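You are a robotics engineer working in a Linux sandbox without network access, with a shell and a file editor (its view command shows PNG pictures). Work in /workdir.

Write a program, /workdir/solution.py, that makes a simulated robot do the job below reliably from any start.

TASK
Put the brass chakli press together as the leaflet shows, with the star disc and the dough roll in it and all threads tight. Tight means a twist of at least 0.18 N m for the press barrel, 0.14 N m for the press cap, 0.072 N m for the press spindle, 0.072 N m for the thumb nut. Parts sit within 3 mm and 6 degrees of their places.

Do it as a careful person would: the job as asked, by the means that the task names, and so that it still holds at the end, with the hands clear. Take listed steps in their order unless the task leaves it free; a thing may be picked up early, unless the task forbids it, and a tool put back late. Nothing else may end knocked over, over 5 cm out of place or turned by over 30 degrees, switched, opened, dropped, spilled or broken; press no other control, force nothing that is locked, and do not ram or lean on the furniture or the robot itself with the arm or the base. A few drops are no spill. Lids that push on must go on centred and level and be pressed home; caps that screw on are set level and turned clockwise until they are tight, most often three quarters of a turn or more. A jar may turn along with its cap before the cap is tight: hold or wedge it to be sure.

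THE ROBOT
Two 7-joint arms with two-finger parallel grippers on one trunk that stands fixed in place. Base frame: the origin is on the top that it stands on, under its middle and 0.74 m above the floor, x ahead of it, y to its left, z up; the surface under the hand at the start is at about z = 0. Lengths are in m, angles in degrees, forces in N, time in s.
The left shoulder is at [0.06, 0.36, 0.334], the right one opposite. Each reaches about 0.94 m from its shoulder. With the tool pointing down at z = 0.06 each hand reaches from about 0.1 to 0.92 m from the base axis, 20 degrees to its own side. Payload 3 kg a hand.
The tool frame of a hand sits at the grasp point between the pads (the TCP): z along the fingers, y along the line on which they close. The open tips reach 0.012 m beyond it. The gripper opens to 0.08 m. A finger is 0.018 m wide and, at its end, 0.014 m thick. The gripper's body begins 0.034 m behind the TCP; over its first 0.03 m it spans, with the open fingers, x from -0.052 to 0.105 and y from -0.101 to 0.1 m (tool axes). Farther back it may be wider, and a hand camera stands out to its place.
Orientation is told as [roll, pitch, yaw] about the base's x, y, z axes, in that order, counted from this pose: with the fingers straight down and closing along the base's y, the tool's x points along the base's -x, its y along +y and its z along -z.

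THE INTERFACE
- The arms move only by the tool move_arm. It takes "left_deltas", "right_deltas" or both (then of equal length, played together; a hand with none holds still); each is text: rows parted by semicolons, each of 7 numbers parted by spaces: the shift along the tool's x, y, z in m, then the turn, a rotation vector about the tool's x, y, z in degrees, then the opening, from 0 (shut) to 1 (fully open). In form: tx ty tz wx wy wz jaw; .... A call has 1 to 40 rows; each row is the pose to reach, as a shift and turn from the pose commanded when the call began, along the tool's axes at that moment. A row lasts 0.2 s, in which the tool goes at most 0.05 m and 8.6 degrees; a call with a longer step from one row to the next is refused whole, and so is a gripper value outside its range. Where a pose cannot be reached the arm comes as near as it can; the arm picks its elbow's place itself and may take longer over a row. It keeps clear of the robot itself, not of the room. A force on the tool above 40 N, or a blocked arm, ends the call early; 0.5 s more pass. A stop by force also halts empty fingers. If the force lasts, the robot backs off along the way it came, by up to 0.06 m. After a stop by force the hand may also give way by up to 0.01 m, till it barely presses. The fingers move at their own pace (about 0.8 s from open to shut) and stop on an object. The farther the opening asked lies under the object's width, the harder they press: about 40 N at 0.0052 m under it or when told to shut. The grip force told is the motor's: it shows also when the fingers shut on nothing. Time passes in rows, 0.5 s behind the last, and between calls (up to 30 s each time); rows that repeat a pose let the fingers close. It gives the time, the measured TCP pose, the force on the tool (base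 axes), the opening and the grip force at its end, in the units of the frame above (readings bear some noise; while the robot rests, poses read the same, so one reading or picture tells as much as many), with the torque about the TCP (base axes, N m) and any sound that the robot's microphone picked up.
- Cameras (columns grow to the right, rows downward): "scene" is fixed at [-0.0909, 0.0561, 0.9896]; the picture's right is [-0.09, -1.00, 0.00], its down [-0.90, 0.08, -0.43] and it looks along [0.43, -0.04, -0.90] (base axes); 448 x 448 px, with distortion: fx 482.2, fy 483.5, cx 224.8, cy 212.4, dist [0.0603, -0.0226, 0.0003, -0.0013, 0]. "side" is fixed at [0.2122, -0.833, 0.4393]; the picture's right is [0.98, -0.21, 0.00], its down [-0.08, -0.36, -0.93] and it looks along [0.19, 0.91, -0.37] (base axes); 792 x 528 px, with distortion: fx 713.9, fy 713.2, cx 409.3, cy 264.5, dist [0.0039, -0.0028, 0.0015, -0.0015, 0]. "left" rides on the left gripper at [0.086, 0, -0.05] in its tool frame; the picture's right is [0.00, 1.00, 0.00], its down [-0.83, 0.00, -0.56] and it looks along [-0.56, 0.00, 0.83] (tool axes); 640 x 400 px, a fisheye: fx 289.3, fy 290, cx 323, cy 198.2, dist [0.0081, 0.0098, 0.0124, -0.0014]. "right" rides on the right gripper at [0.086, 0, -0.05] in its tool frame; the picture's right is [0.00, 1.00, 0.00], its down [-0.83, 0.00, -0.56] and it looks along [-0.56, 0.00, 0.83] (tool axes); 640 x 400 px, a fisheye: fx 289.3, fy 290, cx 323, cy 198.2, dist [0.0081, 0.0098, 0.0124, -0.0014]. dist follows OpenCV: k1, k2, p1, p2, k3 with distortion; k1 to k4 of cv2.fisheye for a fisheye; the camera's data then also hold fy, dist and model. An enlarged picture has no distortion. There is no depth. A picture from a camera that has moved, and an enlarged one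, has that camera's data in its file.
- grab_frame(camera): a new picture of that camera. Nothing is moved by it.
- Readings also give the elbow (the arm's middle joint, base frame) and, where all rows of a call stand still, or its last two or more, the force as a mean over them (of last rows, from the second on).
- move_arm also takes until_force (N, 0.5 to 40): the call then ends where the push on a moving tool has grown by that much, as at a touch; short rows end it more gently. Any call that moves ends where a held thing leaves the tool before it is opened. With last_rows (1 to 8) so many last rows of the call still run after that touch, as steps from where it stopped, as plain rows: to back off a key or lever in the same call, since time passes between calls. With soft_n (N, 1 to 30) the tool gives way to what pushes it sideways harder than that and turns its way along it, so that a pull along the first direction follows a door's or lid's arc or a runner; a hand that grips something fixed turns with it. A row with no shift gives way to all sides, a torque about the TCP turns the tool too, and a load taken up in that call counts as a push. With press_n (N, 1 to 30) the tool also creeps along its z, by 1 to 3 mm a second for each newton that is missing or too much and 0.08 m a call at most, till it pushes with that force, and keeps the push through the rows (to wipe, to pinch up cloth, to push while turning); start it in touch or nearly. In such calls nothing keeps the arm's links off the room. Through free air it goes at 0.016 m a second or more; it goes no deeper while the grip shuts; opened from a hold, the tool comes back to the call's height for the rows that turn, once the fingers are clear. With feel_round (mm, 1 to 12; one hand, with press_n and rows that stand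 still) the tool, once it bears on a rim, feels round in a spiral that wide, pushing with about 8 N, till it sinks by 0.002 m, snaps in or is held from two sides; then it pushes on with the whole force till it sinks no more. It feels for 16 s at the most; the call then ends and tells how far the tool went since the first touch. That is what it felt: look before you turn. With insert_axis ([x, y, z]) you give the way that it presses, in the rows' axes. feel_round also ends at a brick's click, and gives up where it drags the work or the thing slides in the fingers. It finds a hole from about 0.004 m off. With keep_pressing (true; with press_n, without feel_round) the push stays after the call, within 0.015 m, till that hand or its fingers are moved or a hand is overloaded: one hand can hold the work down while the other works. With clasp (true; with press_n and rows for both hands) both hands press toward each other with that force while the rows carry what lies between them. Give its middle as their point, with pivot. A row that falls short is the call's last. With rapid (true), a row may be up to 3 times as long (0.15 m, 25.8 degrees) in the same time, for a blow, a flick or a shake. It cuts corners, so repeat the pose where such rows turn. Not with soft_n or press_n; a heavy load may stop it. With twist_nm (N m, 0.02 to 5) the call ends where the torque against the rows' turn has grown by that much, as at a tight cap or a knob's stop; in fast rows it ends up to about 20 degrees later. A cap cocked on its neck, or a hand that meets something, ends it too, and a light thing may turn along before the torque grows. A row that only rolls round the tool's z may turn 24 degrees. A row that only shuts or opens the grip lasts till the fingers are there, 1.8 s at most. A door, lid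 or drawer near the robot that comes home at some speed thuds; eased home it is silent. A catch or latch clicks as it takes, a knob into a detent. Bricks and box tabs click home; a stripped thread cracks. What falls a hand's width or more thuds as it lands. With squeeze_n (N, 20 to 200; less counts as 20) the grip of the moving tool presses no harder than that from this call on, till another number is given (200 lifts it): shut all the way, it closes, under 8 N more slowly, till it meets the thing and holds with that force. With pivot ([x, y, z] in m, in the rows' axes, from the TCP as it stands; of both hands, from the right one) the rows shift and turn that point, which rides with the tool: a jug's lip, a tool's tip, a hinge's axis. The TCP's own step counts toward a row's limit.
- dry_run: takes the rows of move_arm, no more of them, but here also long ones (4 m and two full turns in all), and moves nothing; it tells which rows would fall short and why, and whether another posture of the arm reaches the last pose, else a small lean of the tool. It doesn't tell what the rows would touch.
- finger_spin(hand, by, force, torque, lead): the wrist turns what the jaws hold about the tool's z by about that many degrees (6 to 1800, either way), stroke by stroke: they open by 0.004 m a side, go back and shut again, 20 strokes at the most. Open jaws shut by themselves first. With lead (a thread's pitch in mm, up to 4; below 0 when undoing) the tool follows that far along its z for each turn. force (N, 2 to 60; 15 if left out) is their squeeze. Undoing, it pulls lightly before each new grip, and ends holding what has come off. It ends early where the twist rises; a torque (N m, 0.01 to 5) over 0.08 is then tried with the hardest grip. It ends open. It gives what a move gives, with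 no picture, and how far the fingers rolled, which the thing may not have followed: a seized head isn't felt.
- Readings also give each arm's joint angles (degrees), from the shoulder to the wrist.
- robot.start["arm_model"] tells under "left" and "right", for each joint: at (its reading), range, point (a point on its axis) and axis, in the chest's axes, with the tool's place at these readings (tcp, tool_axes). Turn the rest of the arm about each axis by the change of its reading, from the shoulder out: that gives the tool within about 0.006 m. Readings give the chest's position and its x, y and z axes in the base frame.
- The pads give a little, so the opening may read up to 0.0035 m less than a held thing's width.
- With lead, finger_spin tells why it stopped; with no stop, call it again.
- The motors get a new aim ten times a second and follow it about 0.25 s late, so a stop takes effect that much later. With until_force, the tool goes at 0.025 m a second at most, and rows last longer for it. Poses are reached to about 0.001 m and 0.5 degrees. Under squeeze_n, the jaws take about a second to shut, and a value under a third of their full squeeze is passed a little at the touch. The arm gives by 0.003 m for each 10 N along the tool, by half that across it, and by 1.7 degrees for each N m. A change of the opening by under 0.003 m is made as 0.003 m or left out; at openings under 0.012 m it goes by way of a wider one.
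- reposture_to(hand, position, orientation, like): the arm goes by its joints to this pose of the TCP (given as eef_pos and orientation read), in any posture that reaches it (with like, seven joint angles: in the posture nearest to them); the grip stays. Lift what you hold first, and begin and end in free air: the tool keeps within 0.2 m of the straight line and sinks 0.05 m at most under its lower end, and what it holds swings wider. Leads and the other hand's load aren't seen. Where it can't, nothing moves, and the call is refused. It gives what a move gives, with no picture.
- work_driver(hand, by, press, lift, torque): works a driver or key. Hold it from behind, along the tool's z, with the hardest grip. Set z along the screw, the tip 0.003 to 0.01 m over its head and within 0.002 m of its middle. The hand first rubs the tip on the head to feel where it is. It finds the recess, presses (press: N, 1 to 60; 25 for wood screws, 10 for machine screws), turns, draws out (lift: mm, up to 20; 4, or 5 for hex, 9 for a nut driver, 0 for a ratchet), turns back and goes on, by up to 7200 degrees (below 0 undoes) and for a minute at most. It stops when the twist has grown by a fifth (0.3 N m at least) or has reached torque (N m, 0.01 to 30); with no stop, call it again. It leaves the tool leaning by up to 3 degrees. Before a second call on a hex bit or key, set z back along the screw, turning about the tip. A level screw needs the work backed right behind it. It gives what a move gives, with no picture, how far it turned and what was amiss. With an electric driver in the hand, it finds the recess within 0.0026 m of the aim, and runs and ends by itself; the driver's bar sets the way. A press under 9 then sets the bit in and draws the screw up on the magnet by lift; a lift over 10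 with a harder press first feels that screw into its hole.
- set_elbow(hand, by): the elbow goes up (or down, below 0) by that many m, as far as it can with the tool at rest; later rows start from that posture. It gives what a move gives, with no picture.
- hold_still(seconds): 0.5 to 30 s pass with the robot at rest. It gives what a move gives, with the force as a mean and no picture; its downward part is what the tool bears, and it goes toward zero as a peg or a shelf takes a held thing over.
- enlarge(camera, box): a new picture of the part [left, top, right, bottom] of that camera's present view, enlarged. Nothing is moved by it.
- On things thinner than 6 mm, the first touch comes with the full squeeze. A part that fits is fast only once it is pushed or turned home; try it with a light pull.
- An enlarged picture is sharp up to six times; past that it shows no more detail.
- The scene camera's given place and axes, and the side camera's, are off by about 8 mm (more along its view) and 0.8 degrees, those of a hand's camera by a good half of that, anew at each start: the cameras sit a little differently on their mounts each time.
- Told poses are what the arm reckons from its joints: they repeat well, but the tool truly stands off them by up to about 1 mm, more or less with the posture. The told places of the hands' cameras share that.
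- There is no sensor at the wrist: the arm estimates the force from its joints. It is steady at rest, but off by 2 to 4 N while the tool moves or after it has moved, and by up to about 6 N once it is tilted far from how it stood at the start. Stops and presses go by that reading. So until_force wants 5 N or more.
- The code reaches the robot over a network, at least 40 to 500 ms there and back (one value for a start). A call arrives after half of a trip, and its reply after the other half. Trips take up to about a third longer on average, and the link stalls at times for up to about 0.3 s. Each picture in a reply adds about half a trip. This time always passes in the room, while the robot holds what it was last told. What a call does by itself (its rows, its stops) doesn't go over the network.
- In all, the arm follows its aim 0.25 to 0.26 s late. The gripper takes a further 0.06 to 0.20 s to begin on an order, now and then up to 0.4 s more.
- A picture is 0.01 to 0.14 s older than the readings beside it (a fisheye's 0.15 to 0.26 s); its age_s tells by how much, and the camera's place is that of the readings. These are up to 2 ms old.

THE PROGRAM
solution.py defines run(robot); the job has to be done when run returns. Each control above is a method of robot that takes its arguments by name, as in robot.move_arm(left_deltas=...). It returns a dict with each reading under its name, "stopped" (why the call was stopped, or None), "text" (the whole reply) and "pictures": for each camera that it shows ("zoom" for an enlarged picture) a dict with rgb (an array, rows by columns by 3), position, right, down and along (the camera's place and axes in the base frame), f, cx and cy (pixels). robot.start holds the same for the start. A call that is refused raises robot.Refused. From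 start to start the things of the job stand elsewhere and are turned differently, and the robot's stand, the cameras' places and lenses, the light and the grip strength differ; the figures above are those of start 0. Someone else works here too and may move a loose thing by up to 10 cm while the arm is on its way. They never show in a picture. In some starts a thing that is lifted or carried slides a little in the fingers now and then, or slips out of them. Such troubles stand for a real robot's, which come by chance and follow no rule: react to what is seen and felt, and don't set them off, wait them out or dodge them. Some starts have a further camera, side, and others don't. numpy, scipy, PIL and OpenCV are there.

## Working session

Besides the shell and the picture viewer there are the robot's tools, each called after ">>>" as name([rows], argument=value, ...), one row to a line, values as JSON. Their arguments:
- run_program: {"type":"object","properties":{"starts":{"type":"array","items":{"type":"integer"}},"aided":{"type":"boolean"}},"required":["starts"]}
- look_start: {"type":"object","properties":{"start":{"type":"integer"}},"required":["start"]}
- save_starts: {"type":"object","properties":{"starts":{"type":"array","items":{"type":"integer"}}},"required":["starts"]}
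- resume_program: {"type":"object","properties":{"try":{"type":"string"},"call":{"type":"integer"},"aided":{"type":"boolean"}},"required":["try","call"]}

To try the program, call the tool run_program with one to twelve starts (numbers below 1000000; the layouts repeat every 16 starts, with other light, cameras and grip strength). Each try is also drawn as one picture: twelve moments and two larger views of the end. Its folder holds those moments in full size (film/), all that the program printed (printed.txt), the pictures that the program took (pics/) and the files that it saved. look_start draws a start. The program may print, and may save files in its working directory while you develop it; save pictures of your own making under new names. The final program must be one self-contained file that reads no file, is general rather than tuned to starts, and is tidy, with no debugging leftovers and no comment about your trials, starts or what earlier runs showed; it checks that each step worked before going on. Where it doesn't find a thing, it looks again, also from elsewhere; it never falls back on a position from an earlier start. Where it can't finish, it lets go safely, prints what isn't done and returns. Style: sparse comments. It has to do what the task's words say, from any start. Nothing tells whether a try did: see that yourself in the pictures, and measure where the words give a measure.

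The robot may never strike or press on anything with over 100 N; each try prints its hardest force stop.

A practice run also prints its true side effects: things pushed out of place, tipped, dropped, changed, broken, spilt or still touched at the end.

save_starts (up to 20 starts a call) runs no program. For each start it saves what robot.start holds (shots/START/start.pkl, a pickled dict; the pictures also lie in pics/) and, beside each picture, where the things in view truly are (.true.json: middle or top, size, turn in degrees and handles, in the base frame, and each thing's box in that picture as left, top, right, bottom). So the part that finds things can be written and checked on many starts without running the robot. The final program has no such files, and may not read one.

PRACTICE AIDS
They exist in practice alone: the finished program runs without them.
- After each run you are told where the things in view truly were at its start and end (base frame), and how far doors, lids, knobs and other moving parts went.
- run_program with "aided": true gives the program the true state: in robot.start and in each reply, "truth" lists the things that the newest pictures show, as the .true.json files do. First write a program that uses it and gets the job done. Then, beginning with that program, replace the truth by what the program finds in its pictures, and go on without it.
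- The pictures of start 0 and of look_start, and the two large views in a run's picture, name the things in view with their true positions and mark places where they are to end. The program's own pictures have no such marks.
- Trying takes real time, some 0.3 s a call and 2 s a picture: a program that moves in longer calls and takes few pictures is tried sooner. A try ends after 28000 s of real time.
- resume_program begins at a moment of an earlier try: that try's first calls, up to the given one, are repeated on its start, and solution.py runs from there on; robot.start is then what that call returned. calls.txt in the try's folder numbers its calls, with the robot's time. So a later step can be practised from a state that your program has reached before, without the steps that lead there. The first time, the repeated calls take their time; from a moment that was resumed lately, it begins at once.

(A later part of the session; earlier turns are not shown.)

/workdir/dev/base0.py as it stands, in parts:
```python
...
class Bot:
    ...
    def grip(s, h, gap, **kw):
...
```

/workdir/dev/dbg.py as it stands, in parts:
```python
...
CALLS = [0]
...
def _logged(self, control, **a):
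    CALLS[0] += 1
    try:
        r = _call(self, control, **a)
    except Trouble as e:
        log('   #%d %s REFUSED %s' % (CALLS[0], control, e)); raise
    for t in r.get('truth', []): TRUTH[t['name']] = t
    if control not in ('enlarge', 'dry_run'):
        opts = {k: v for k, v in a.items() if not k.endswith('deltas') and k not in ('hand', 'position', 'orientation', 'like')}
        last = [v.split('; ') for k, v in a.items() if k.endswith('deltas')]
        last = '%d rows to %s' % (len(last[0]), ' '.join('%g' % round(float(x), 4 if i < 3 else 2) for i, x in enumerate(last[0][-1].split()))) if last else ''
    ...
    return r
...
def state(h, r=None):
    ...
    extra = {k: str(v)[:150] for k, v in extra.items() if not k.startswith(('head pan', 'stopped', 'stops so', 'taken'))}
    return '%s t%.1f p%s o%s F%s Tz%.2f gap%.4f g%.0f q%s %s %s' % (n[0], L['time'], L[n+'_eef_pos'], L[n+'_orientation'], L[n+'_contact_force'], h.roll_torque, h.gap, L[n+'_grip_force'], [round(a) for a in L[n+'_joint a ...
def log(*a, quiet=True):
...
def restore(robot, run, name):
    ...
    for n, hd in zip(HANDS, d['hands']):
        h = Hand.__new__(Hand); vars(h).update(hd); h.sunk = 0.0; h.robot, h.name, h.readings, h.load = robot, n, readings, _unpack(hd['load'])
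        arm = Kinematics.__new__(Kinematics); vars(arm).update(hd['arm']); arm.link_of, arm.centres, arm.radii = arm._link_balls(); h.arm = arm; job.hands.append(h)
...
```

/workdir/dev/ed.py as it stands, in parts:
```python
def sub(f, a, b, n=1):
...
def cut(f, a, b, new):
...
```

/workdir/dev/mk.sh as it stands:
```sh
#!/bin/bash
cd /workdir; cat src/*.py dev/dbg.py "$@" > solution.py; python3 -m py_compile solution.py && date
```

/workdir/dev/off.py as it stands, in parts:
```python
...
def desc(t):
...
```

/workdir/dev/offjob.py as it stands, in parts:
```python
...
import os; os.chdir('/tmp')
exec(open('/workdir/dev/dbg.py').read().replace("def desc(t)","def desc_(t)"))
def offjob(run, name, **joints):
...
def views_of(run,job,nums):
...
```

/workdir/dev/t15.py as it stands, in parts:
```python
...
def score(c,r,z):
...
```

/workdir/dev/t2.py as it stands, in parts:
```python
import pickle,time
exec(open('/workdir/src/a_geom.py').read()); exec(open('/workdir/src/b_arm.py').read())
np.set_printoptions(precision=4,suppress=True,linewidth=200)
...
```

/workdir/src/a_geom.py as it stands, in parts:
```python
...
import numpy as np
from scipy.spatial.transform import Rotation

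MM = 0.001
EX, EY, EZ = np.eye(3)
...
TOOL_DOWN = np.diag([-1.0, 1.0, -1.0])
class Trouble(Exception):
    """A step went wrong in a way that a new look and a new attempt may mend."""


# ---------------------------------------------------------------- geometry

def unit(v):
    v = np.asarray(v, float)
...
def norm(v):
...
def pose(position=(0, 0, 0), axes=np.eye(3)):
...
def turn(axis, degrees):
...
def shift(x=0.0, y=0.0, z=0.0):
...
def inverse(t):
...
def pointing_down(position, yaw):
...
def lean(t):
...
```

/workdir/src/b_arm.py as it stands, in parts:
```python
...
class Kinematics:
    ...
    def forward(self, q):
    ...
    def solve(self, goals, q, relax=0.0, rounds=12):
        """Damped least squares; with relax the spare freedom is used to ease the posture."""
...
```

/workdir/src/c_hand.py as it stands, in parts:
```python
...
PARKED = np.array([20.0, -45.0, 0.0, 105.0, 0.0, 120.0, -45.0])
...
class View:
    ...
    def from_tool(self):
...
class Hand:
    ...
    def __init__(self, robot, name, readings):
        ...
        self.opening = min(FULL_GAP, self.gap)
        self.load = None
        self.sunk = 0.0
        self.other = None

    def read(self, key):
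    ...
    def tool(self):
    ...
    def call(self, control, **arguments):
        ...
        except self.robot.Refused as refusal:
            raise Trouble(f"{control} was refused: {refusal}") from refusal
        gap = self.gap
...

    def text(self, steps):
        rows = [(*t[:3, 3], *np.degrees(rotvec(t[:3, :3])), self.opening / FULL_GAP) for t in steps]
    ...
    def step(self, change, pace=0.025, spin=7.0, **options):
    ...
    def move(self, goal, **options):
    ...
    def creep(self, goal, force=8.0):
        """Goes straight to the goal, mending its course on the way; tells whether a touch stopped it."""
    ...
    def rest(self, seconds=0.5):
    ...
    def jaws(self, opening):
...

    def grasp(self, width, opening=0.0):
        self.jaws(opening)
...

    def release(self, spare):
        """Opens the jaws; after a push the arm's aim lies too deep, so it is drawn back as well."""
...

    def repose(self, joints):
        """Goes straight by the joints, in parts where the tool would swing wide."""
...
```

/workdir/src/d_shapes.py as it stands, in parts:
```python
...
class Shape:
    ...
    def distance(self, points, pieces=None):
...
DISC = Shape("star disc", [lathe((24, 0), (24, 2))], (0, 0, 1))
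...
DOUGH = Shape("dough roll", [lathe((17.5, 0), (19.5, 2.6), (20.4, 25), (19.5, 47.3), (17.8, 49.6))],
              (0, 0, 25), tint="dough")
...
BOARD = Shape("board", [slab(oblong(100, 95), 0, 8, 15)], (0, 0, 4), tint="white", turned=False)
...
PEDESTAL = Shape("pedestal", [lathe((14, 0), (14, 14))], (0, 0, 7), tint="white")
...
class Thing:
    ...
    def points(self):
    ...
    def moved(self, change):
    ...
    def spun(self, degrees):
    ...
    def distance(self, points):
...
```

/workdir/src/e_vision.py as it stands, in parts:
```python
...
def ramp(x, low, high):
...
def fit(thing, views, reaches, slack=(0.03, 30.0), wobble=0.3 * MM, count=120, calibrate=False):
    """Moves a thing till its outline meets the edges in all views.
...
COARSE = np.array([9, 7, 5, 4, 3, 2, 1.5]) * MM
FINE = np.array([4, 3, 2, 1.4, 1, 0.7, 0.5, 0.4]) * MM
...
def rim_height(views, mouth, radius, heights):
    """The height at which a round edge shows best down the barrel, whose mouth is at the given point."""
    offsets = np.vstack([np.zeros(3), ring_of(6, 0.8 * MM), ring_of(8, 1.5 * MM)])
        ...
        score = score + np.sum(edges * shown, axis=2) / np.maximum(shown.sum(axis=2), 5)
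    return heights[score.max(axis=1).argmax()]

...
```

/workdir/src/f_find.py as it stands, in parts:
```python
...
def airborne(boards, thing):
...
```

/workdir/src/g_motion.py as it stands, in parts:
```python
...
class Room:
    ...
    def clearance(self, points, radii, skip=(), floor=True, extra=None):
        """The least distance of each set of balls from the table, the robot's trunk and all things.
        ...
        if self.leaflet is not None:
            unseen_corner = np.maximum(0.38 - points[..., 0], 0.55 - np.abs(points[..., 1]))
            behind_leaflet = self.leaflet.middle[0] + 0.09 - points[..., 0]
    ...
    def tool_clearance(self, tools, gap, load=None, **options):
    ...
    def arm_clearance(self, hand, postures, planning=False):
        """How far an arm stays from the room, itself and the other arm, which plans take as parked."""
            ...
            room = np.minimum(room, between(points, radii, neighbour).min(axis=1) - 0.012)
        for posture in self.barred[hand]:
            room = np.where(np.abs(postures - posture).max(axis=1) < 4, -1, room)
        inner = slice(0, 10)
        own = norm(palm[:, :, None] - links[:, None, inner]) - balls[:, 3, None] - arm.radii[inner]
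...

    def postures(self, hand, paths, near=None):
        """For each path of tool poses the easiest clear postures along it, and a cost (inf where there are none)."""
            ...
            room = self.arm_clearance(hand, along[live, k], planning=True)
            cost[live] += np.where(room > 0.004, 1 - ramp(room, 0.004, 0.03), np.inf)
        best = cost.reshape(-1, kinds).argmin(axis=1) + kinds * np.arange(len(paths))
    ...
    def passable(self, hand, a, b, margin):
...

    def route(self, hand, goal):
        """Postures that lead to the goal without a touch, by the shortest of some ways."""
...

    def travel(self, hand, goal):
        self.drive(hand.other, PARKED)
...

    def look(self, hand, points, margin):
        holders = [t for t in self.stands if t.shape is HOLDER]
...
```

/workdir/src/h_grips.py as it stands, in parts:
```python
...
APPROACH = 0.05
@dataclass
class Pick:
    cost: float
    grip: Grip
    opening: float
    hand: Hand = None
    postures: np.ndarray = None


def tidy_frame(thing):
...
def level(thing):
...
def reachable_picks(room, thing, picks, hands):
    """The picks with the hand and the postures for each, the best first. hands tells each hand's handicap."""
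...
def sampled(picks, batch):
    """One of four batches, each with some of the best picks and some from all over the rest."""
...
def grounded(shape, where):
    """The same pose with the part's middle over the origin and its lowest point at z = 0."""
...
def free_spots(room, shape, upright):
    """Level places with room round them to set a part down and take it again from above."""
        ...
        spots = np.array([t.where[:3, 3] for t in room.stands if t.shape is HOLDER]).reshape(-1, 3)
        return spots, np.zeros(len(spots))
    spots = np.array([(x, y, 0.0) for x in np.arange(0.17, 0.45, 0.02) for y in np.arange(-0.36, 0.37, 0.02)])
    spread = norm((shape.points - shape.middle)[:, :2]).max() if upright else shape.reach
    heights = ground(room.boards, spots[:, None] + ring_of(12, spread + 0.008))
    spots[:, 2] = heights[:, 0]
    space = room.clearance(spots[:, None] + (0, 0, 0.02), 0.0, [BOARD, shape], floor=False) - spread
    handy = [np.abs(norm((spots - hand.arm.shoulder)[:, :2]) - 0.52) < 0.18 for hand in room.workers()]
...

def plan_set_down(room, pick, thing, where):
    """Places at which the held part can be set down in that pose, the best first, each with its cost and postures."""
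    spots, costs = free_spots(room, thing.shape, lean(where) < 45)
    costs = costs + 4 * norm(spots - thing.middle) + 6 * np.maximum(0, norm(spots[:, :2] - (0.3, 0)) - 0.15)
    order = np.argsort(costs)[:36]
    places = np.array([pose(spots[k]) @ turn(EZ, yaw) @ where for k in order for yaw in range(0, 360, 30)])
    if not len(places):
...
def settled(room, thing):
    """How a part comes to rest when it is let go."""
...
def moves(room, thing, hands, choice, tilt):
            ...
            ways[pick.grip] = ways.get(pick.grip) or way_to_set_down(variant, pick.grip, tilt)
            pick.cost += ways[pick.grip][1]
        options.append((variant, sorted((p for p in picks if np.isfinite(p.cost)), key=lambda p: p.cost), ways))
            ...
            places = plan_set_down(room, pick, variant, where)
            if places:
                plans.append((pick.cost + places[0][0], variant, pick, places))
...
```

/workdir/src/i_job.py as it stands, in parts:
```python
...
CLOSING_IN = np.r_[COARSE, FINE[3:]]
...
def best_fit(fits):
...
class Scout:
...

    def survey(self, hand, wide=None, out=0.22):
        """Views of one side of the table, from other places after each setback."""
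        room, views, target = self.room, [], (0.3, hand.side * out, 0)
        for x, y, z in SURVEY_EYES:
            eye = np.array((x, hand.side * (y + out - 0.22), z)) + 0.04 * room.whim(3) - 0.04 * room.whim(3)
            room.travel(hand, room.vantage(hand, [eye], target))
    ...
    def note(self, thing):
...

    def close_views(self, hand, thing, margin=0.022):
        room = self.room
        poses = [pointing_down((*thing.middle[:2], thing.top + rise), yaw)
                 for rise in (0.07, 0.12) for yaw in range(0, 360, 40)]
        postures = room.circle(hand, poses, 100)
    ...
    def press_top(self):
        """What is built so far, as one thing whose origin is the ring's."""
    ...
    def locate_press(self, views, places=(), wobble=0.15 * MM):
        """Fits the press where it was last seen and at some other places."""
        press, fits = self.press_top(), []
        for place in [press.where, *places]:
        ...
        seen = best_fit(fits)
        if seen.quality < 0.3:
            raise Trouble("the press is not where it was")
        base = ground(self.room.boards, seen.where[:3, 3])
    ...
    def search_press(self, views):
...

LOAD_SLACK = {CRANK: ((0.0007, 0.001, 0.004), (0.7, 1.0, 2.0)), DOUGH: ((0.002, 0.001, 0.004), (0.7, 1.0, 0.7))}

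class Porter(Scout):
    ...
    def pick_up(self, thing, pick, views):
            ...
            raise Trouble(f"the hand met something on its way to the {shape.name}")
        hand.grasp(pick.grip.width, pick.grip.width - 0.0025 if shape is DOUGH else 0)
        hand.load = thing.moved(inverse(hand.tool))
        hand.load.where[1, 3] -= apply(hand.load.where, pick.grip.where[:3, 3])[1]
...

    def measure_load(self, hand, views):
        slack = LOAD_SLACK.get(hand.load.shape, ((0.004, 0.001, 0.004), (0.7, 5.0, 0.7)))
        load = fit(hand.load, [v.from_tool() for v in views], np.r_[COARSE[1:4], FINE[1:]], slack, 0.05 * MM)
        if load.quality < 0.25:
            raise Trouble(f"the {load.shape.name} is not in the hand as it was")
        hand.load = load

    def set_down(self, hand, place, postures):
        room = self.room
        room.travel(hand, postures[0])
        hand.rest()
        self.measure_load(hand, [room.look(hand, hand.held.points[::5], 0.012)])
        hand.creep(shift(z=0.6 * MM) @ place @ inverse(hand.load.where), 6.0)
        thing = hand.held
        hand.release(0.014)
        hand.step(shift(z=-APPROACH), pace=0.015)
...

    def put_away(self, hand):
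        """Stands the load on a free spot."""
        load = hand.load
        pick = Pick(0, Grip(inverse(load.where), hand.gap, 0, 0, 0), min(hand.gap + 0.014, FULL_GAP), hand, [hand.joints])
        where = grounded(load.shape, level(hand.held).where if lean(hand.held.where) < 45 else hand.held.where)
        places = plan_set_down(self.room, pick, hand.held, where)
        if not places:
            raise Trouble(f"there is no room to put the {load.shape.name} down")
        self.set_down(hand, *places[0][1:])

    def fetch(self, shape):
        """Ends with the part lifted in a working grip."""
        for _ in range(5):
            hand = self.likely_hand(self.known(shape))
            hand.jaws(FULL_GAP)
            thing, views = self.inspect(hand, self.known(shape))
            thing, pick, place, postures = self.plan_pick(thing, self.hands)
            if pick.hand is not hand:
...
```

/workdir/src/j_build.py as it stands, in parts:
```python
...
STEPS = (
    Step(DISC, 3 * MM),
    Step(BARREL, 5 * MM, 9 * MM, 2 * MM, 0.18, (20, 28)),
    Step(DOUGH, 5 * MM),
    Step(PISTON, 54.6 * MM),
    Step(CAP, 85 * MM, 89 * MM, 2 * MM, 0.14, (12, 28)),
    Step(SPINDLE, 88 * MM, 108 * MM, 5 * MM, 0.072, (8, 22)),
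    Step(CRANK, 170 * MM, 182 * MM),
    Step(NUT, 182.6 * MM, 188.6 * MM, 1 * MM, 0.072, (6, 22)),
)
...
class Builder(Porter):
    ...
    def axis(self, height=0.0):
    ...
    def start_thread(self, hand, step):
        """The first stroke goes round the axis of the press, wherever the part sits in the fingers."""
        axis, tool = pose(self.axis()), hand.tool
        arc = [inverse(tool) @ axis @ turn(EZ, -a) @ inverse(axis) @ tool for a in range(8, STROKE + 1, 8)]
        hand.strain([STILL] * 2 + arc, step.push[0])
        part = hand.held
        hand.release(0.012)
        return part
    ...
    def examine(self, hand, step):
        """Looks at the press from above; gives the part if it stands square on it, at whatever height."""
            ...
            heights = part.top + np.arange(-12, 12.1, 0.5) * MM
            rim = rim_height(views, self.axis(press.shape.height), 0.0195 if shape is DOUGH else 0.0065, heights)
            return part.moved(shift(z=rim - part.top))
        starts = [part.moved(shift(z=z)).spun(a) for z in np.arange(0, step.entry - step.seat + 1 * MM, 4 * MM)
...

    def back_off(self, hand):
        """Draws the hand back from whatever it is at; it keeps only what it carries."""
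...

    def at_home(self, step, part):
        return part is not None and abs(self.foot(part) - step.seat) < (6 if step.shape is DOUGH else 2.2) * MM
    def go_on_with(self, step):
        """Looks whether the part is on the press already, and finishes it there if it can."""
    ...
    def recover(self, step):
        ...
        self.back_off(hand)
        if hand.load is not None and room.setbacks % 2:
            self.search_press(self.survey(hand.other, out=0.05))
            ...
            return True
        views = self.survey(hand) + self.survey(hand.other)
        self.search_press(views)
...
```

View /workdir/dev/v.png

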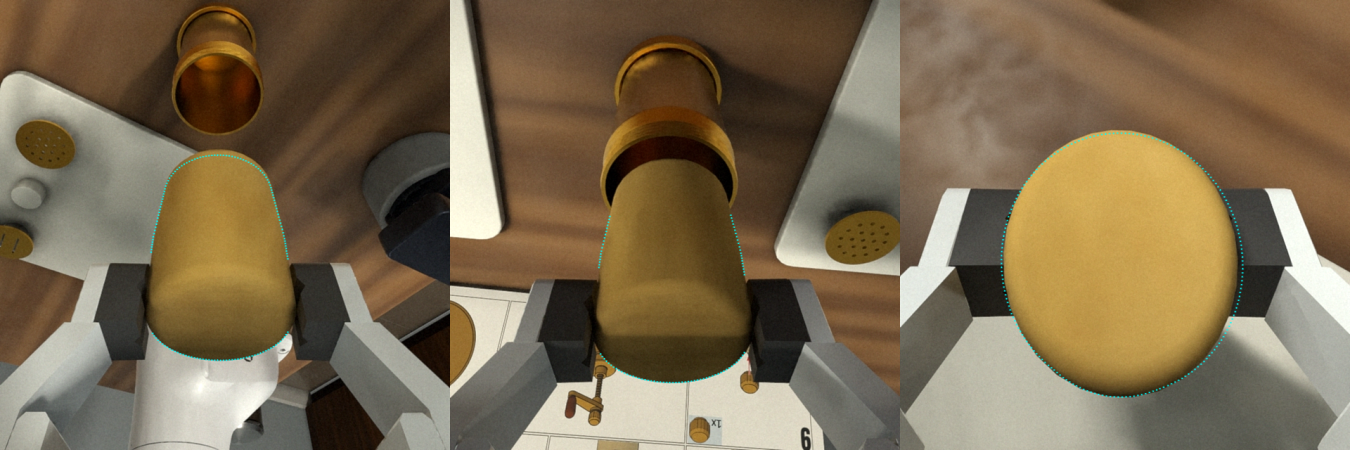

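```bash
cd /workdir && cp -r src dev/src_032 && cat > /tmp/e1.py <<'E'
exec(open('/workdir/dev/ed.py').read())
sub('src/a_geom.py', 'from scipy.spatial.transform', 'from scipy.sparse.csgraph import dijkstra\nfrom scipy.spatial.transform')
sub('src/a_geom.py', '''a new attempt may mend."""
''', '''a new attempt may mend."""


class Refusal(Trouble):
    """The robot did not take a call."""
''')
f='src/c_hand.py'
cut(f, '            raise Trouble(f"{control} was refused', '    def text(', '''            raise Refusal(f"{control} was refused: {refusal}") from refusal
        if "time" in reply:
            self.readings.update(reply)
        empty = self.gap < 0.004 or self.read("grip_force") < 1 or "left the tool" in (reply.get("stopped") or "")
        if self.load and empty:
            name, self.load = self.load.shape.name, None
            raise Trouble(f"the {name} slipped out of the hand")
        return reply

''')
cut(f, '    def grasp(', '    def release(', '''    def grasp(self, width):
        self.jaws(0.0)
        if self.gap > width:
            self.rest()
        if abs(self.gap - width + 0.001) > 0.004:
            raise Trouble(f"the {self.name} hand missed its grip")

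    def hug(self, width):
        """Closes on something soft till it presses with a few newtons."""
        for under in (5.5, 8.6, 11.7):
            self.jaws(width - under * MM)
            self.rest()
            if self.read("grip_force") > 2.7:
                return
        raise Trouble(f"the {self.name} hand missed its grip")

''')
cut(f, '    def repose(', '    def look(', '''    def repose(self, joints, splits=2):
        """Goes straight by the joints, in halves where the tool would swing wide or the whole is refused."""
        tools = self.arm.forward(np.linspace(self.joints, joints, 21))
        places, goal = tools[:, :3, 3], tools[-1]
        astray = norm(places - np.linspace(places[0], places[-1], 21)).max()
        if astray < 0.16 and places[:, 2].min() > places[[0, -1], 2].min() - 0.035:
            angles = Rotation.from_matrix(goal[:3, :3] @ TOOL_DOWN).as_euler("xyz", degrees=True)
            try:
                stopped = self.call("reposture_to", hand=self.name, position=goal[:3, 3].tolist(),
                                    orientation=angles.tolist(), like=np.asarray(joints).tolist())["stopped"]
            except Refusal:
                if not splits:
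                    raise
                splits -= 1
            else:
                if stopped:
                    raise Trouble(f"the {self.name} arm was stopped: {stopped}")
                return
        self.repose((self.joints + joints) / 2, splits)
        self.repose(joints, splits)

''')
sub(f, '''        self.load = None
        self.sunk = 0.0
        self.other''', '''        self.load = None
        self.pick = None
        self.sunk = 0.0
        self.other''')
f='src/g_motion.py'
sub(f, '''unseen_corner = np.maximum(0.38 - points[..., 0], 0.55 - np.abs(points[..., 1]))''',
 '''unseen_corner = np.max([0.38 - points[..., 0], 0.55 - np.abs(points[..., 1]), points[..., 2] - 0.4], axis=0)''')
sub(f, '''        for posture in self.barred[hand]:
            room = np.where(np.abs(postures - posture).max(axis=1) < 4, -1, room)
''', '')
sub(f, '''    def postures(self, hand, paths''', '''    def allowed(self, hand, postures):
        """Which postures are not among those that the arm has failed to get to."""
        return np.all(np.abs(postures[:, None] - np.reshape(self.barred[hand], (-1, 7))).max(axis=2) > 4, axis=1)

    def postures(self, hand, paths''')
sub(f, '''np.where(room > 0.004, 1 - ramp(room, 0.004, 0.03), np.inf)''', '''np.where((room > 0.004) & self.allowed(hand, along[live, k]), 1 - ramp(room, 0.004, 0.03), np.inf)''')
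cut(f, '    def route(', '    def travel(', '''    def stops(self, hand, ends, scatter):
        """Clear postures that may lie on a way between two others: above and behind them, or at random round them."""
        arm, tools = hand.arm, hand.arm.forward(ends)
        if scatter:
            aside = [pose(offset) @ tool for tool in tools for offset in self.dice.normal((0, 0, 0.08), 0.08, (10, 3))]
            others = np.repeat(ends, 10, axis=0) + self.dice.normal(0, 20, (20, 7))
        else:
            aside = [shift(z=rise) @ tool @ shift(z=-back) for tool in tools
                     for rise, back in ((0.05, 0), (0.12, 0), (0.22, 0), (0, 0.08))]
            sides = (tools[:, 1, 3].mean(), *tools[:, 1, 3])
            found, cost = self.postures(hand, [[pointing_down((x, y, z), 0)] for x in (0.3, 0.42) for y in sides for z in (0.3, 0.42)])
            others = [PARKED] + [np.append(q[0, :6], ends[:, 6].mean()) for q in found[np.isfinite(cost)]]
        found, reached = arm.solve(np.array(aside), np.repeat(ends, len(aside) // 2, axis=0), 0.5, 20)
        found = np.vstack([found[reached], others])
        return found[(self.tool_clearance(arm.forward(found), hand.opening, hand.load) > 0.012) & self.allowed(hand, found)
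                     & (self.arm_clearance(hand, found) > 0.003) & (arm.margin(found).min(axis=1) > 3)]

    def route(self, hand, goal):
        """Postures that lead to the goal without a touch. A leg is checked only once it lies on the shortest way."""
        stops, clear, blocked = np.array([hand.joints, goal]), set(), []
        margin = min(0.008, self.tool_clearance(hand.arm.forward(stops), hand.opening, hand.load).min() - 0.002,
                     self.arm_clearance(hand, stops).min() - 0.002)
        for round_ in range(4):
            if round_:
                stops = np.vstack([stops, self.stops(hand, stops[:2], round_ > 1)])
            lengths = np.abs(stops[:, None] - stops).max(axis=2) + 25
            while len(blocked) < 600:
                for a, b in blocked:
                    lengths[a, b] = lengths[b, a] = np.inf
                after, way = dijkstra(lengths, indices=1, return_predecessors=True)[1], [0]
                while after[way[-1]] >= 0:
                    way.append(after[way[-1]])
                if len(way) == 1:
                    break
                for leg in zip(way, way[1:]):
                    if leg not in clear and not self.passable(hand, *stops[list(leg)], margin):
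                        blocked.append(leg)
                        break
                    clear.add(leg)
                else:
                    return stops[way[1:]]
        self.barred[hand].append(goal)
        raise Trouble(f"no clear way for the {hand.name} arm")

    def drive(self, hand, goal):
        if np.abs(goal - hand.joints).max() > (3.0 if goal is PARKED else 0.3):
            for posture in self.route(hand, goal):
                try:
                    hand.repose(posture)
                except Refusal:
                    self.barred[hand].append(posture)
                    raise

''')
f='src/h_grips.py'
sub(f, '''class Pick:
    cost''', '''class Pick:
    """A way to take a part. rest is the pose in which it is then set down; a working grip has none."""
    cost''')
sub(f, '''    postures: np.ndarray = None
''', '''    postures: np.ndarray = None
    rest: np.ndarray = None
''')
sub(f, '''        return spots, np.zeros(len(spots))
''', '''        return spots, np.zeros(len(spots))
    if shape is DISC:
        spots = np.array([t.where[:3, 3] for t in room.stands if t.shape is PEDESTAL]).reshape(-1, 3) + (0, 0, PEDESTAL.height)
        spots = spots[room.clearance(spots[:, None], 0.0, [PEDESTAL, BOARD], floor=False) > 0.02]
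        return spots, np.zeros(len(spots))
''')
sub(f, '''def plan_set_down(room, pick, thing, where):
    """Places at which the held part can be set down in that pose, the best first, each with its cost and postures."""
    spots, costs = free_spots(room, thing.shape, lean(where) < 45)''', '''def plan_set_down(room, pick, thing):
    """Places at which the part can be set down, the best first, each with its cost and postures."""
    spots, costs = free_spots(room, thing.shape, lean(pick.rest) < 45)''')
sub(f, "turn(EZ, yaw) @ where for k in order", "turn(EZ, yaw) @ pick.rest for k in order")
cut(f, "            pick.cost += ways[pick.grip][1]", "            if places:", '''            pick.rest, pick.cost = ways[pick.grip][0], pick.cost + ways[pick.grip][1]
        options.append((variant, sorted((p for p in picks if np.isfinite(p.cost)), key=lambda p: p.cost)))
    for batch in range(4):
        found = [(variant, pick) for variant, picks in options
                 for pick in reachable_picks(room, variant, sampled(picks, batch), hands)]
        plans = []
        for variant, pick in sorted(found, key=lambda f: f[1].cost)[:8]:
            places = plan_set_down(room, pick, variant)
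''')
f='src/e_vision.py'
sub(f, '''    """The height at which a round edge shows best down the barrel, whose mouth is at the given point."""''',
 '''    """The height at which a round edge shows best down the barrel, and by how much it stands out there."""''')
sub(f, '''    return heights[score.max(axis=1).argmax()]''', '''    score = score.max(axis=1) / len(views)
    return heights[score.argmax()], score.max() - np.median(score)''')
f='src/i_job.py'
sub(f, '''    def survey(self, hand, wide=None, out=0.22):''', '''    def survey(self, hand, wide=None):''')
sub(f, '(0.3, hand.side * out, 0)', '(0.3, hand.side * 0.22, 0)')
sub(f, 'hand.side * (y + out - 0.22)', 'hand.side * y')
sub(f, 'def close_views(self, hand, thing, margin=0.022):', 'def close_views(self, hand, thing, margin=0.022, height=0.07):')
sub(f, 'for rise in (0.07, 0.12) for yaw in range(0, 360, 40)]', 'for rise in (height, height + 0.05) for yaw in range(0, 360, 40)]')
cut(f, '        press, fits = self.press_top(), []', '        if seen.quality < 0.3:\n            raise Trouble("the press is', '''        press, slack = self.press_top(), ((0.01, 0.01, 0.001), (0.05, 0.05, 10))
        fits = [fit(Thing(press.shape, place), views, CLOSING_IN, slack, wobble) for place in (press.where, *places)]
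        seen = max(fits, key=lambda t: t.quality + 0.1 * (t is fits[0]))
        if not press.shape.turned:
            seen = best_fit(fit(seen.spun(yaw), views, COARSE[2:5], slack, wobble) for yaw in range(0, 360, 12))
            seen = fit(seen, views, FINE, slack, wobble)
''')
sub(f, ''', DOUGH: ((0.002, 0.001, 0.004), (0.7, 1.0, 0.7))}''', ''', DOUGH: ((0.0005, 0.0005, 0.002), 0.01)}''')
sub(f, '''        hand.grasp(pick.grip.width, pick.grip.width - 0.0025 if shape is DOUGH else 0)
        hand.load = thing.moved(inverse(hand.tool))''', '''        (hand.hug if shape is DOUGH else hand.grasp)(pick.grip.width)
        hand.pick, hand.load = pick, thing.moved(inverse(hand.tool))''')
cut(f, '    def measure_load(', '    def set_down(', '''    def measure_load(self, hand, views):
        """Finds how the load sits in the fingers, in which it may have slid down."""
        load, views = hand.load, [v.from_tool() for v in views]
        slack = LOAD_SLACK.get(load.shape, ((0.004, 0.001, 0.004), (0.7, 5.0, 0.7)))
        squeeze = np.diag([1, hand.gap / hand.pick.grip.width if load.shape is DOUGH else 1, 1, 1])
        down, fits = hand.tool[2, :3] * (-1, 0, -1), []
        for slide in np.array([0, 4, 8, 12]) * MM:
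            seen = fit(load.moved(pose(slide * down) @ squeeze), views, np.r_[COARSE[2:4], FINE[1:]], slack, 0.05 * MM)
            fits.append(replace(seen, quality=seen.quality - 8 * slide))
        seen = best_fit(fits)
        if seen.quality < 0.25:
            raise Trouble(f"the {load.shape.name} is not in the hand as it was")
        hand.load = load.moved(pose(seen.middle - load.middle)) if load.shape is DOUGH else seen

''')
cut(f, '    def put_away(', '    def fetch(', '''    def put_away(self, hand):
        """Sets the load down on a free spot, or else lowers it where it is."""
        held, pick = hand.held, replace(hand.pick, postures=[hand.joints])
        if pick.rest is None:
            pick.grip = replace(pick.grip, where=inverse(hand.load.where))
            pick.rest = grounded(held.shape, level(held).where)
        for _, place, postures in plan_set_down(self.room, pick, held)[:2]:
            try:
                self.room.travel(hand, postures[0])
            except Trouble:
                if hand.load is None:
                    raise
            else:
                return self.let_down(hand, place @ inverse(hand.load.where))
        self.let_down(hand, shift(z=-airborne(self.room.boards, hand.held)) @ hand.tool)

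''')
cut(f, '    def set_down(', '    def put_away(', '''    def let_down(self, hand, tool):
        hand.creep(shift(z=0.6 * MM) @ tool, 6.0)
        thing = hand.held
        hand.release(0.014)
        hand.step(shift(z=-APPROACH), pace=0.015)
        self.note(settled(self.room, thing))

    def set_down(self, hand, place, postures):
        self.room.travel(hand, postures[0])
        hand.rest()
        self.measure_load(hand, [self.room.look(hand, hand.held.points[::5], 0.012)])
        self.let_down(hand, place @ inverse(hand.load.where))

''')
f='src/j_build.py'
sub(f, '0.072, (8, 22)', '0.072, (8, 19)'); sub(f, '0.072, (6, 22)', '0.072, (6, 19)')
sub(f, '''        axis, tool = pose(self.axis()), hand.tool
''', '''        axis, tool, load, hand.load = pose(self.axis()), hand.tool, hand.load, None
''')
sub(f, "        part = hand.held\n        hand.release(0.012)", "        part = load.moved(hand.tool)\n        hand.release(0.012)")
sub(f, '''            rim = rim_height(views, self.axis(press.shape.height), 0.0195 if shape is DOUGH else 0.0065, heights)
            return part.moved(shift(z=rim - part.top))''', '''            rim, clarity = rim_height(views, self.axis(press.shape.height), 0.0195 if shape is DOUGH else 0.0065, heights)
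            return Thing(shape, shift(z=rim - part.top) @ part.where, clarity) if clarity > 0.22 else None''')
cut(f, '    def back_off(', '    def at_home(', '''    def lift_off(self, hand):
        """Raises the load a little. If the press comes along, the load has caught its thread and is left there."""
        press, low = self.press_top(), hand.tool
        hand.move(shift(z=8 * MM) @ low, pace=0.004)
        hand.rest()
        view = self.room.look(hand, press.points[::5], 0.015)
        stayed, came = (fit(press.moved(shift(z=z)), [view], FINE[2:], (0.001, 1)).quality for z in (0, 7 * MM))
        if came > stayed:
            hand.creep(low)
            hand.load = None

    def back_off(self, hand):
        """Draws the hand back from whatever it is at; it keeps only what it carries."""
        if hand.load is not None and self.press_top().distance(hand.held.points).min() < 2 * MM:
            self.lift_off(hand)
        if hand.load is None:
            hand.release(0.012)
        if hand.tool[2, 3] < 0.26:
            way = shift(z=0.06) @ hand.tool if hand.load else hand.tool @ shift(z=-0.06)
            hand.move(way, pace=0.015)

''')
cut(f, '        if hand.load is not None and room.setbacks % 2:', '        views = self.survey(hand) + self', '''        if hand.load is not None and hand.pick.rest is None and room.setbacks % 2:
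            self.search_press(self.close_views(hand, self.press_top(), 0.12, 0.14))
            return False
        if hand.load is not None:
            self.put_away(hand)
        elif norm(hand.tool[:2, 3] - self.axis()[:2]) < 0.05 and self.go_on_with(step):
            return True
''')
sub('dev/dbg.py', "h.sunk = 0.0;", "h.sunk = 0.0; h.pick = None;")
sub('dev/dbg.py', "log('   #%d %s REFUSED %s' % (CALLS[0], control, e)); raise", "log('   #%d %s REFUSED %s like %s now %s' % (CALLS[0], control, e, np.round(a.get('like', 0)), state(self))); raise")
sub('dev/dbg.py', "gap%.4f g%.0f", "gap%.4f g%.1f")
E
python3 /tmp/e1.py && python3 dev/t40.py 2>&1 | cut -c1-200; cat dev/planall.py | head -40; cat dev/par.sh
```

```text
['thumb nut  mid [ 157.7 -167.    18. ] lean 105.4 axis [-0.626  0.733 -0.266] head 130.5 q 0.87'] [ 0.2333 -0.0209  0.    ] {'left': np.float64(0.7839092948442039), 'right': np.float64(1.732997620320
goal [ 26.  34.  52. 127. -44.  39. 109.] [ 0.158 -0.167  0.1  ] tool [0.0171] arm [0.0405]
route 2
goal [ 15.  46.  65. 125. -60.  49.  18.] [ 0.158 -0.167  0.1  ] tool [0.0377] arm [0.054]
route 1
['piston     mid [290.3 432.   16.8] lean 0.7 axis [ 0.001 -0.011  1.   ] head 0.0 q 0.94'] [0.2932 0.1348 0.    ] {'right': np.float64(0.0)}
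goal [ -5. -11.  -6. 148.  -1.  71.  58.] [0.379 0.421 0.211] tool [0.0386] arm [0.058]
route 1
goal [-38. -18. -21. 159.  19.  70. -11.] [0.257 0.543 0.196] tool [0.0328] arm [0.059]
route 3
exec(open('/workdir/dev/offjob.py').read())
RUNS={s:('028' if s<4 else '031')+'_start%d'%s for s in range(16)}
sel=[int(a) for a in sys.argv[1:]] or range(16)
for s in sel:
    job=offjob(RUNS[s],'known'); room=job.room; out=[]
    for shape in LOOSE:
        t0=time.process_time(); txt=''
        if os.environ.get('FLIP') and shape not in (DISC,BARREL): break
        try:
            for _ in range(4):
                t=job.known(shape)
                if lean(t.where)<6 and shape is not SPINDLE: t=job.note(level(t))
                if shape is BARREL and _==0 and os.environ.get('FLIP'): t=job.note(flipped(t))
                thing,pick,place,post=job.plan_pick(t,job.hands); job.busy=pick.hand
                txt+='%s(%d°,s%d,b%d,w%d,c%.1f)'%(pick.hand.name[0].upper(),lean(t.where),pick.grip.slant,pick.grip.back,1000*pick.grip.width,pick.cost) if place is not None else pick.hand.name[0].upper()+'%.0f'%pick.cost
                if place is None: break
                th=Thing(shape,place); th=level(th) if lean(place)<45 else th
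                job.note(settled(room,Thing(shape,place))); txt+='>[%d,%d,%d°]'%(*(1000*place[:2,3]),lean(place))
        except Trouble as e: txt+='!!!'+str(e)
        job.forget(shape)
        st=[x for x in STEPS if x.shape is shape][0]; room.press.append(Thing(shape,pose(job.axis(st.seat))))
        out.append('%s:%s'%(shape.name.split()[0],txt)+('' if time.process_time()-t0<5 else ' %.0fs'%(time.process_time()-t0)))
    print(s,' '.join(out),flush=True)
#!/bin/bash
# par.sh script : runs it on all 16 layouts on two cores
cd /workdir; export OMP_NUM_THREADS=1 OPENBLAS_NUM_THREADS=1
python3 $1 0 1 2 3 4 5 6 7 > /tmp/pa1.txt 2>&1 & python3 $1 8 9 10 11 12 13 14 15 > /tmp/pa2.txt 2>&1; wait; cat /tmp/pa1.txt /tmp/pa2.txt
```

```bash
cd /workdir && cat > dev/t45.py <<'E'
exec(open('/workdir/dev/offjob.py').read())
names=['known','star','barrel','dough','piston','cap','spindle','crank']
for run in ('032_start11','032_start1','032_start2','032_start9'):
    for k,name in enumerate(names):
        if k==0 or not os.path.exists(f'/workdir/runs/{run}/state_{name}.pkl'): continue
        d=pickle.load(open(f'/workdir/runs/{run}/state_{name}.pkl','rb')); job=offjob(run,name)
        V=views_of(run,job,[d['views']-1,d['views']])
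        for v in V: v.others=[t for t in v.others if t.shape is not STEPS[k-1].shape]+job.room.press[-1:]
        job.close_views=lambda *a,**k: V
        r=job.examine(job.busy,STEPS[k]); print(run,'absent',STEPS[k].shape.name, r and desc(r))
E
python3 dev/t45.py 2>&1 | cut -c1-200; dev/par.sh dev/planall.py | cut -c1-260
```

```text
032_start11 absent barrel None
032_start11 absent dough roll None
032_start11 absent piston None
032_start11 absent cap None
032_start11 absent spindle None
032_start11 absent crank None
032_start11 absent thumb nut None
032_start1 absent barrel None
032_start1 absent dough roll None
032_start1 absent piston None
032_start1 absent cap None
032_start1 absent spindle None
032_start2 absent barrel None
032_start2 absent dough roll None
032_start2 absent piston None
032_start2 absent cap None
032_start9 absent barrel None
0 star:R1 barrel:R(89°,s65,b0,w50,c0.6)>[309,-99,0°]R2 dough:R1 piston:R(0°,s-20,b0,w14,c0.7)>[190,180,0°]R1 cap:L5 spindle:L2 crank:L5 thumb:L4
1 star:R1 barrel:R(95°,s-45,b0,w50,c1.2)>[349,-39,0°]R0 dough:R1 piston:R(0°,s-20,b6,w14,c2.0)>[249,300,0°]R1 cap:R2 spindle:R1 crank:R(0°,s30,b3,w17,c1.0)>[222,-67,0°]R4 thumb:L(0°,s-10,b6,w23,c3.8)>[289,-79,0°]R3
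2 star:R0 barrel:R(89°,s90,b7,w50,c4.5)>[389,44,89°]R(89°,s65,b0,w50,c0.9)>[389,-19,0°]R0 dough:R0 piston:R1 cap:R3 spindle:L2 crank:L(9°,s-25,b0,w17,c0.6)>[235,-115,0°]L3 thumb:L3
3 star:R0 barrel:L(89°,s-65,b0,w50,c2.2)>[351,-116,4°]L2 dough:R2 piston:R0 cap:L4 spindle:L2 crank:L3 thumb:L(89°,s130,b8,w23,c4.7)>[259,-140,89°]L(89°,s-50,b8,w23,c7.3)>[353,-139,19°]L3
4 star:R0 barrel:R(90°,s-55,b0,w50,c0.4)>[329,-139,0°]R2 dough:R0 piston:R1 cap:L4 spindle:L2 crank:L(0°,s0,b0,w17,c0.4)>[235,-164,0°]L5 thumb:R(101°,s100,b8,w23,c7.3)>[373,-91,101°]R(101°,s75,b8,w23,c7.3)>[233,-139,19°]L4
5 star:R0 barrel:R(90°,s65,b0,w50,c0.6)>[329,-119,0°]R2 dough:R(93°,s65,b0,w40,c1.4)>[229,160,0°]R0 piston:R(21°,s-35,b0,w14,c2.1)>[230,159,4°]R0 cap:L4 spindle:L2 crank:L(0°,s-20,b0,w17,c0.6)>[277,-139,0°]L3 thumb:L(89°,s-90,b8,w23,c1.9)>[320,-139,89°]L(89°,s
6 star:R1 barrel:L(90°,s-60,b0,w50,c2.4)>[273,-298,4°]L3 dough:R1 piston:R(0°,s-10,b0,w14,c0.6)>[190,220,0°]R0 cap:R5 spindle:R3 crank:R3 thumb:L7
7 star:R0 barrel:L(90°,s90,b0,w50,c1.2)>[344,-184,90°]R(90°,s-35,b0,w50,c1.3)>[349,-119,0°]R1 dough:R(92°,s65,b0,w40,c1.1)>[349,-139,0°]R1 piston:R0 cap:L4 spindle:L2 crank:L(0°,s15,b0,w17,c0.6)>[242,-167,0°]L4 thumb:L(0°,s-5,b8,w23,c2.6)>[249,-139,0°]L3
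8 star:R2 barrel:R(90°,s65,b0,w50,c0.9)>[269,-159,0°]L2 dough:R3 piston:R2 cap:L(15°,s-20,b8,w22,c4.5)>[210,-159,0°]L3 spindle:L1 crank:R(82°,s75,b3,w17,c4.5)>[237,-204,9°]L5 thumb:L3
9 star:R0 barrel:R(89°,s-55,b0,w50,c1.3)>[349,-119,0°]R1 dough:R0 piston:R0 cap:L4 spindle:L2 crank:L(87°,s80,b6,w17,c6.8)>[277,-165,14°]L6 thumb:R(89°,s-90,b8,w23,c2.3)>[386,-128,89°]R(89°,s60,b8,w23,c4.0)>[331,-120,9°]R3 5s
10 star:R1 barrel:L(90°,s-65,b0,w50,c2.4)>[231,116,4°]R2 dough:R(93°,s65,b0,w40,c0.6)>[229,140,0°]R1 piston:R2 cap:L3 spindle:L1 crank:L(0°,s-10,b0,w17,c0.5)>[222,-232,0°]L2 thumb:L3
11 star:R2 barrel:R(89°,s-50,b0,w50,c4.5)>[289,-159,0°]L2 dough:R(90°,s0,b3,w49,c2.6)>[191,95,90°]R(90°,s65,b0,w40,c1.4)>[190,120,0°]R2 piston:R(21°,s55,b0,w14,c1.3)>[190,120,0°]R2 cap:L(0°,s-15,b8,w22,c3.4)>[269,-159,0°]L3 spindle:L1 crank:L(0°,s0,b0,w17,c1.0
12 star:R0 barrel:R(89°,s65,b0,w50,c0.6)>[389,-19,0°]R0 dough:R0 piston:R(0°,s-15,b0,w14,c0.8)>[249,180,0°]R0 cap:L4 spindle:L2 crank:L4 thumb:L3
13 star:R0 barrel:R(90°,s-45,b0,w50,c0.8)>[369,-99,0°]R0 dough:R0 piston:R(0°,s-20,b0,w14,c0.8)>[229,160,0°]R0 cap:L4 spindle:L2 crank:L(0°,s-5,b0,w17,c0.5)>[261,-139,0°]L3 thumb:L3
14 star:L2 barrel:L(89°,s-60,b0,w50,c1.6)>[231,76,4°]R3 dough:R3 piston:R2 cap:L3 spindle:L1 crank:L(0°,s25,b0,w17,c1.1)>[250,-200,0°]L2 thumb:L2
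15 star:R0 barrel:R(89°,s65,b0,w50,c1.8)>[369,-159,0°]R1 dough:R0 piston:R1 cap:L4 spindle:L2 crank:L3 thumb:L3
```

```bash
cd /workdir && dev/mk.sh dev/full.py
```

```text
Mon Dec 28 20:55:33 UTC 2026
```

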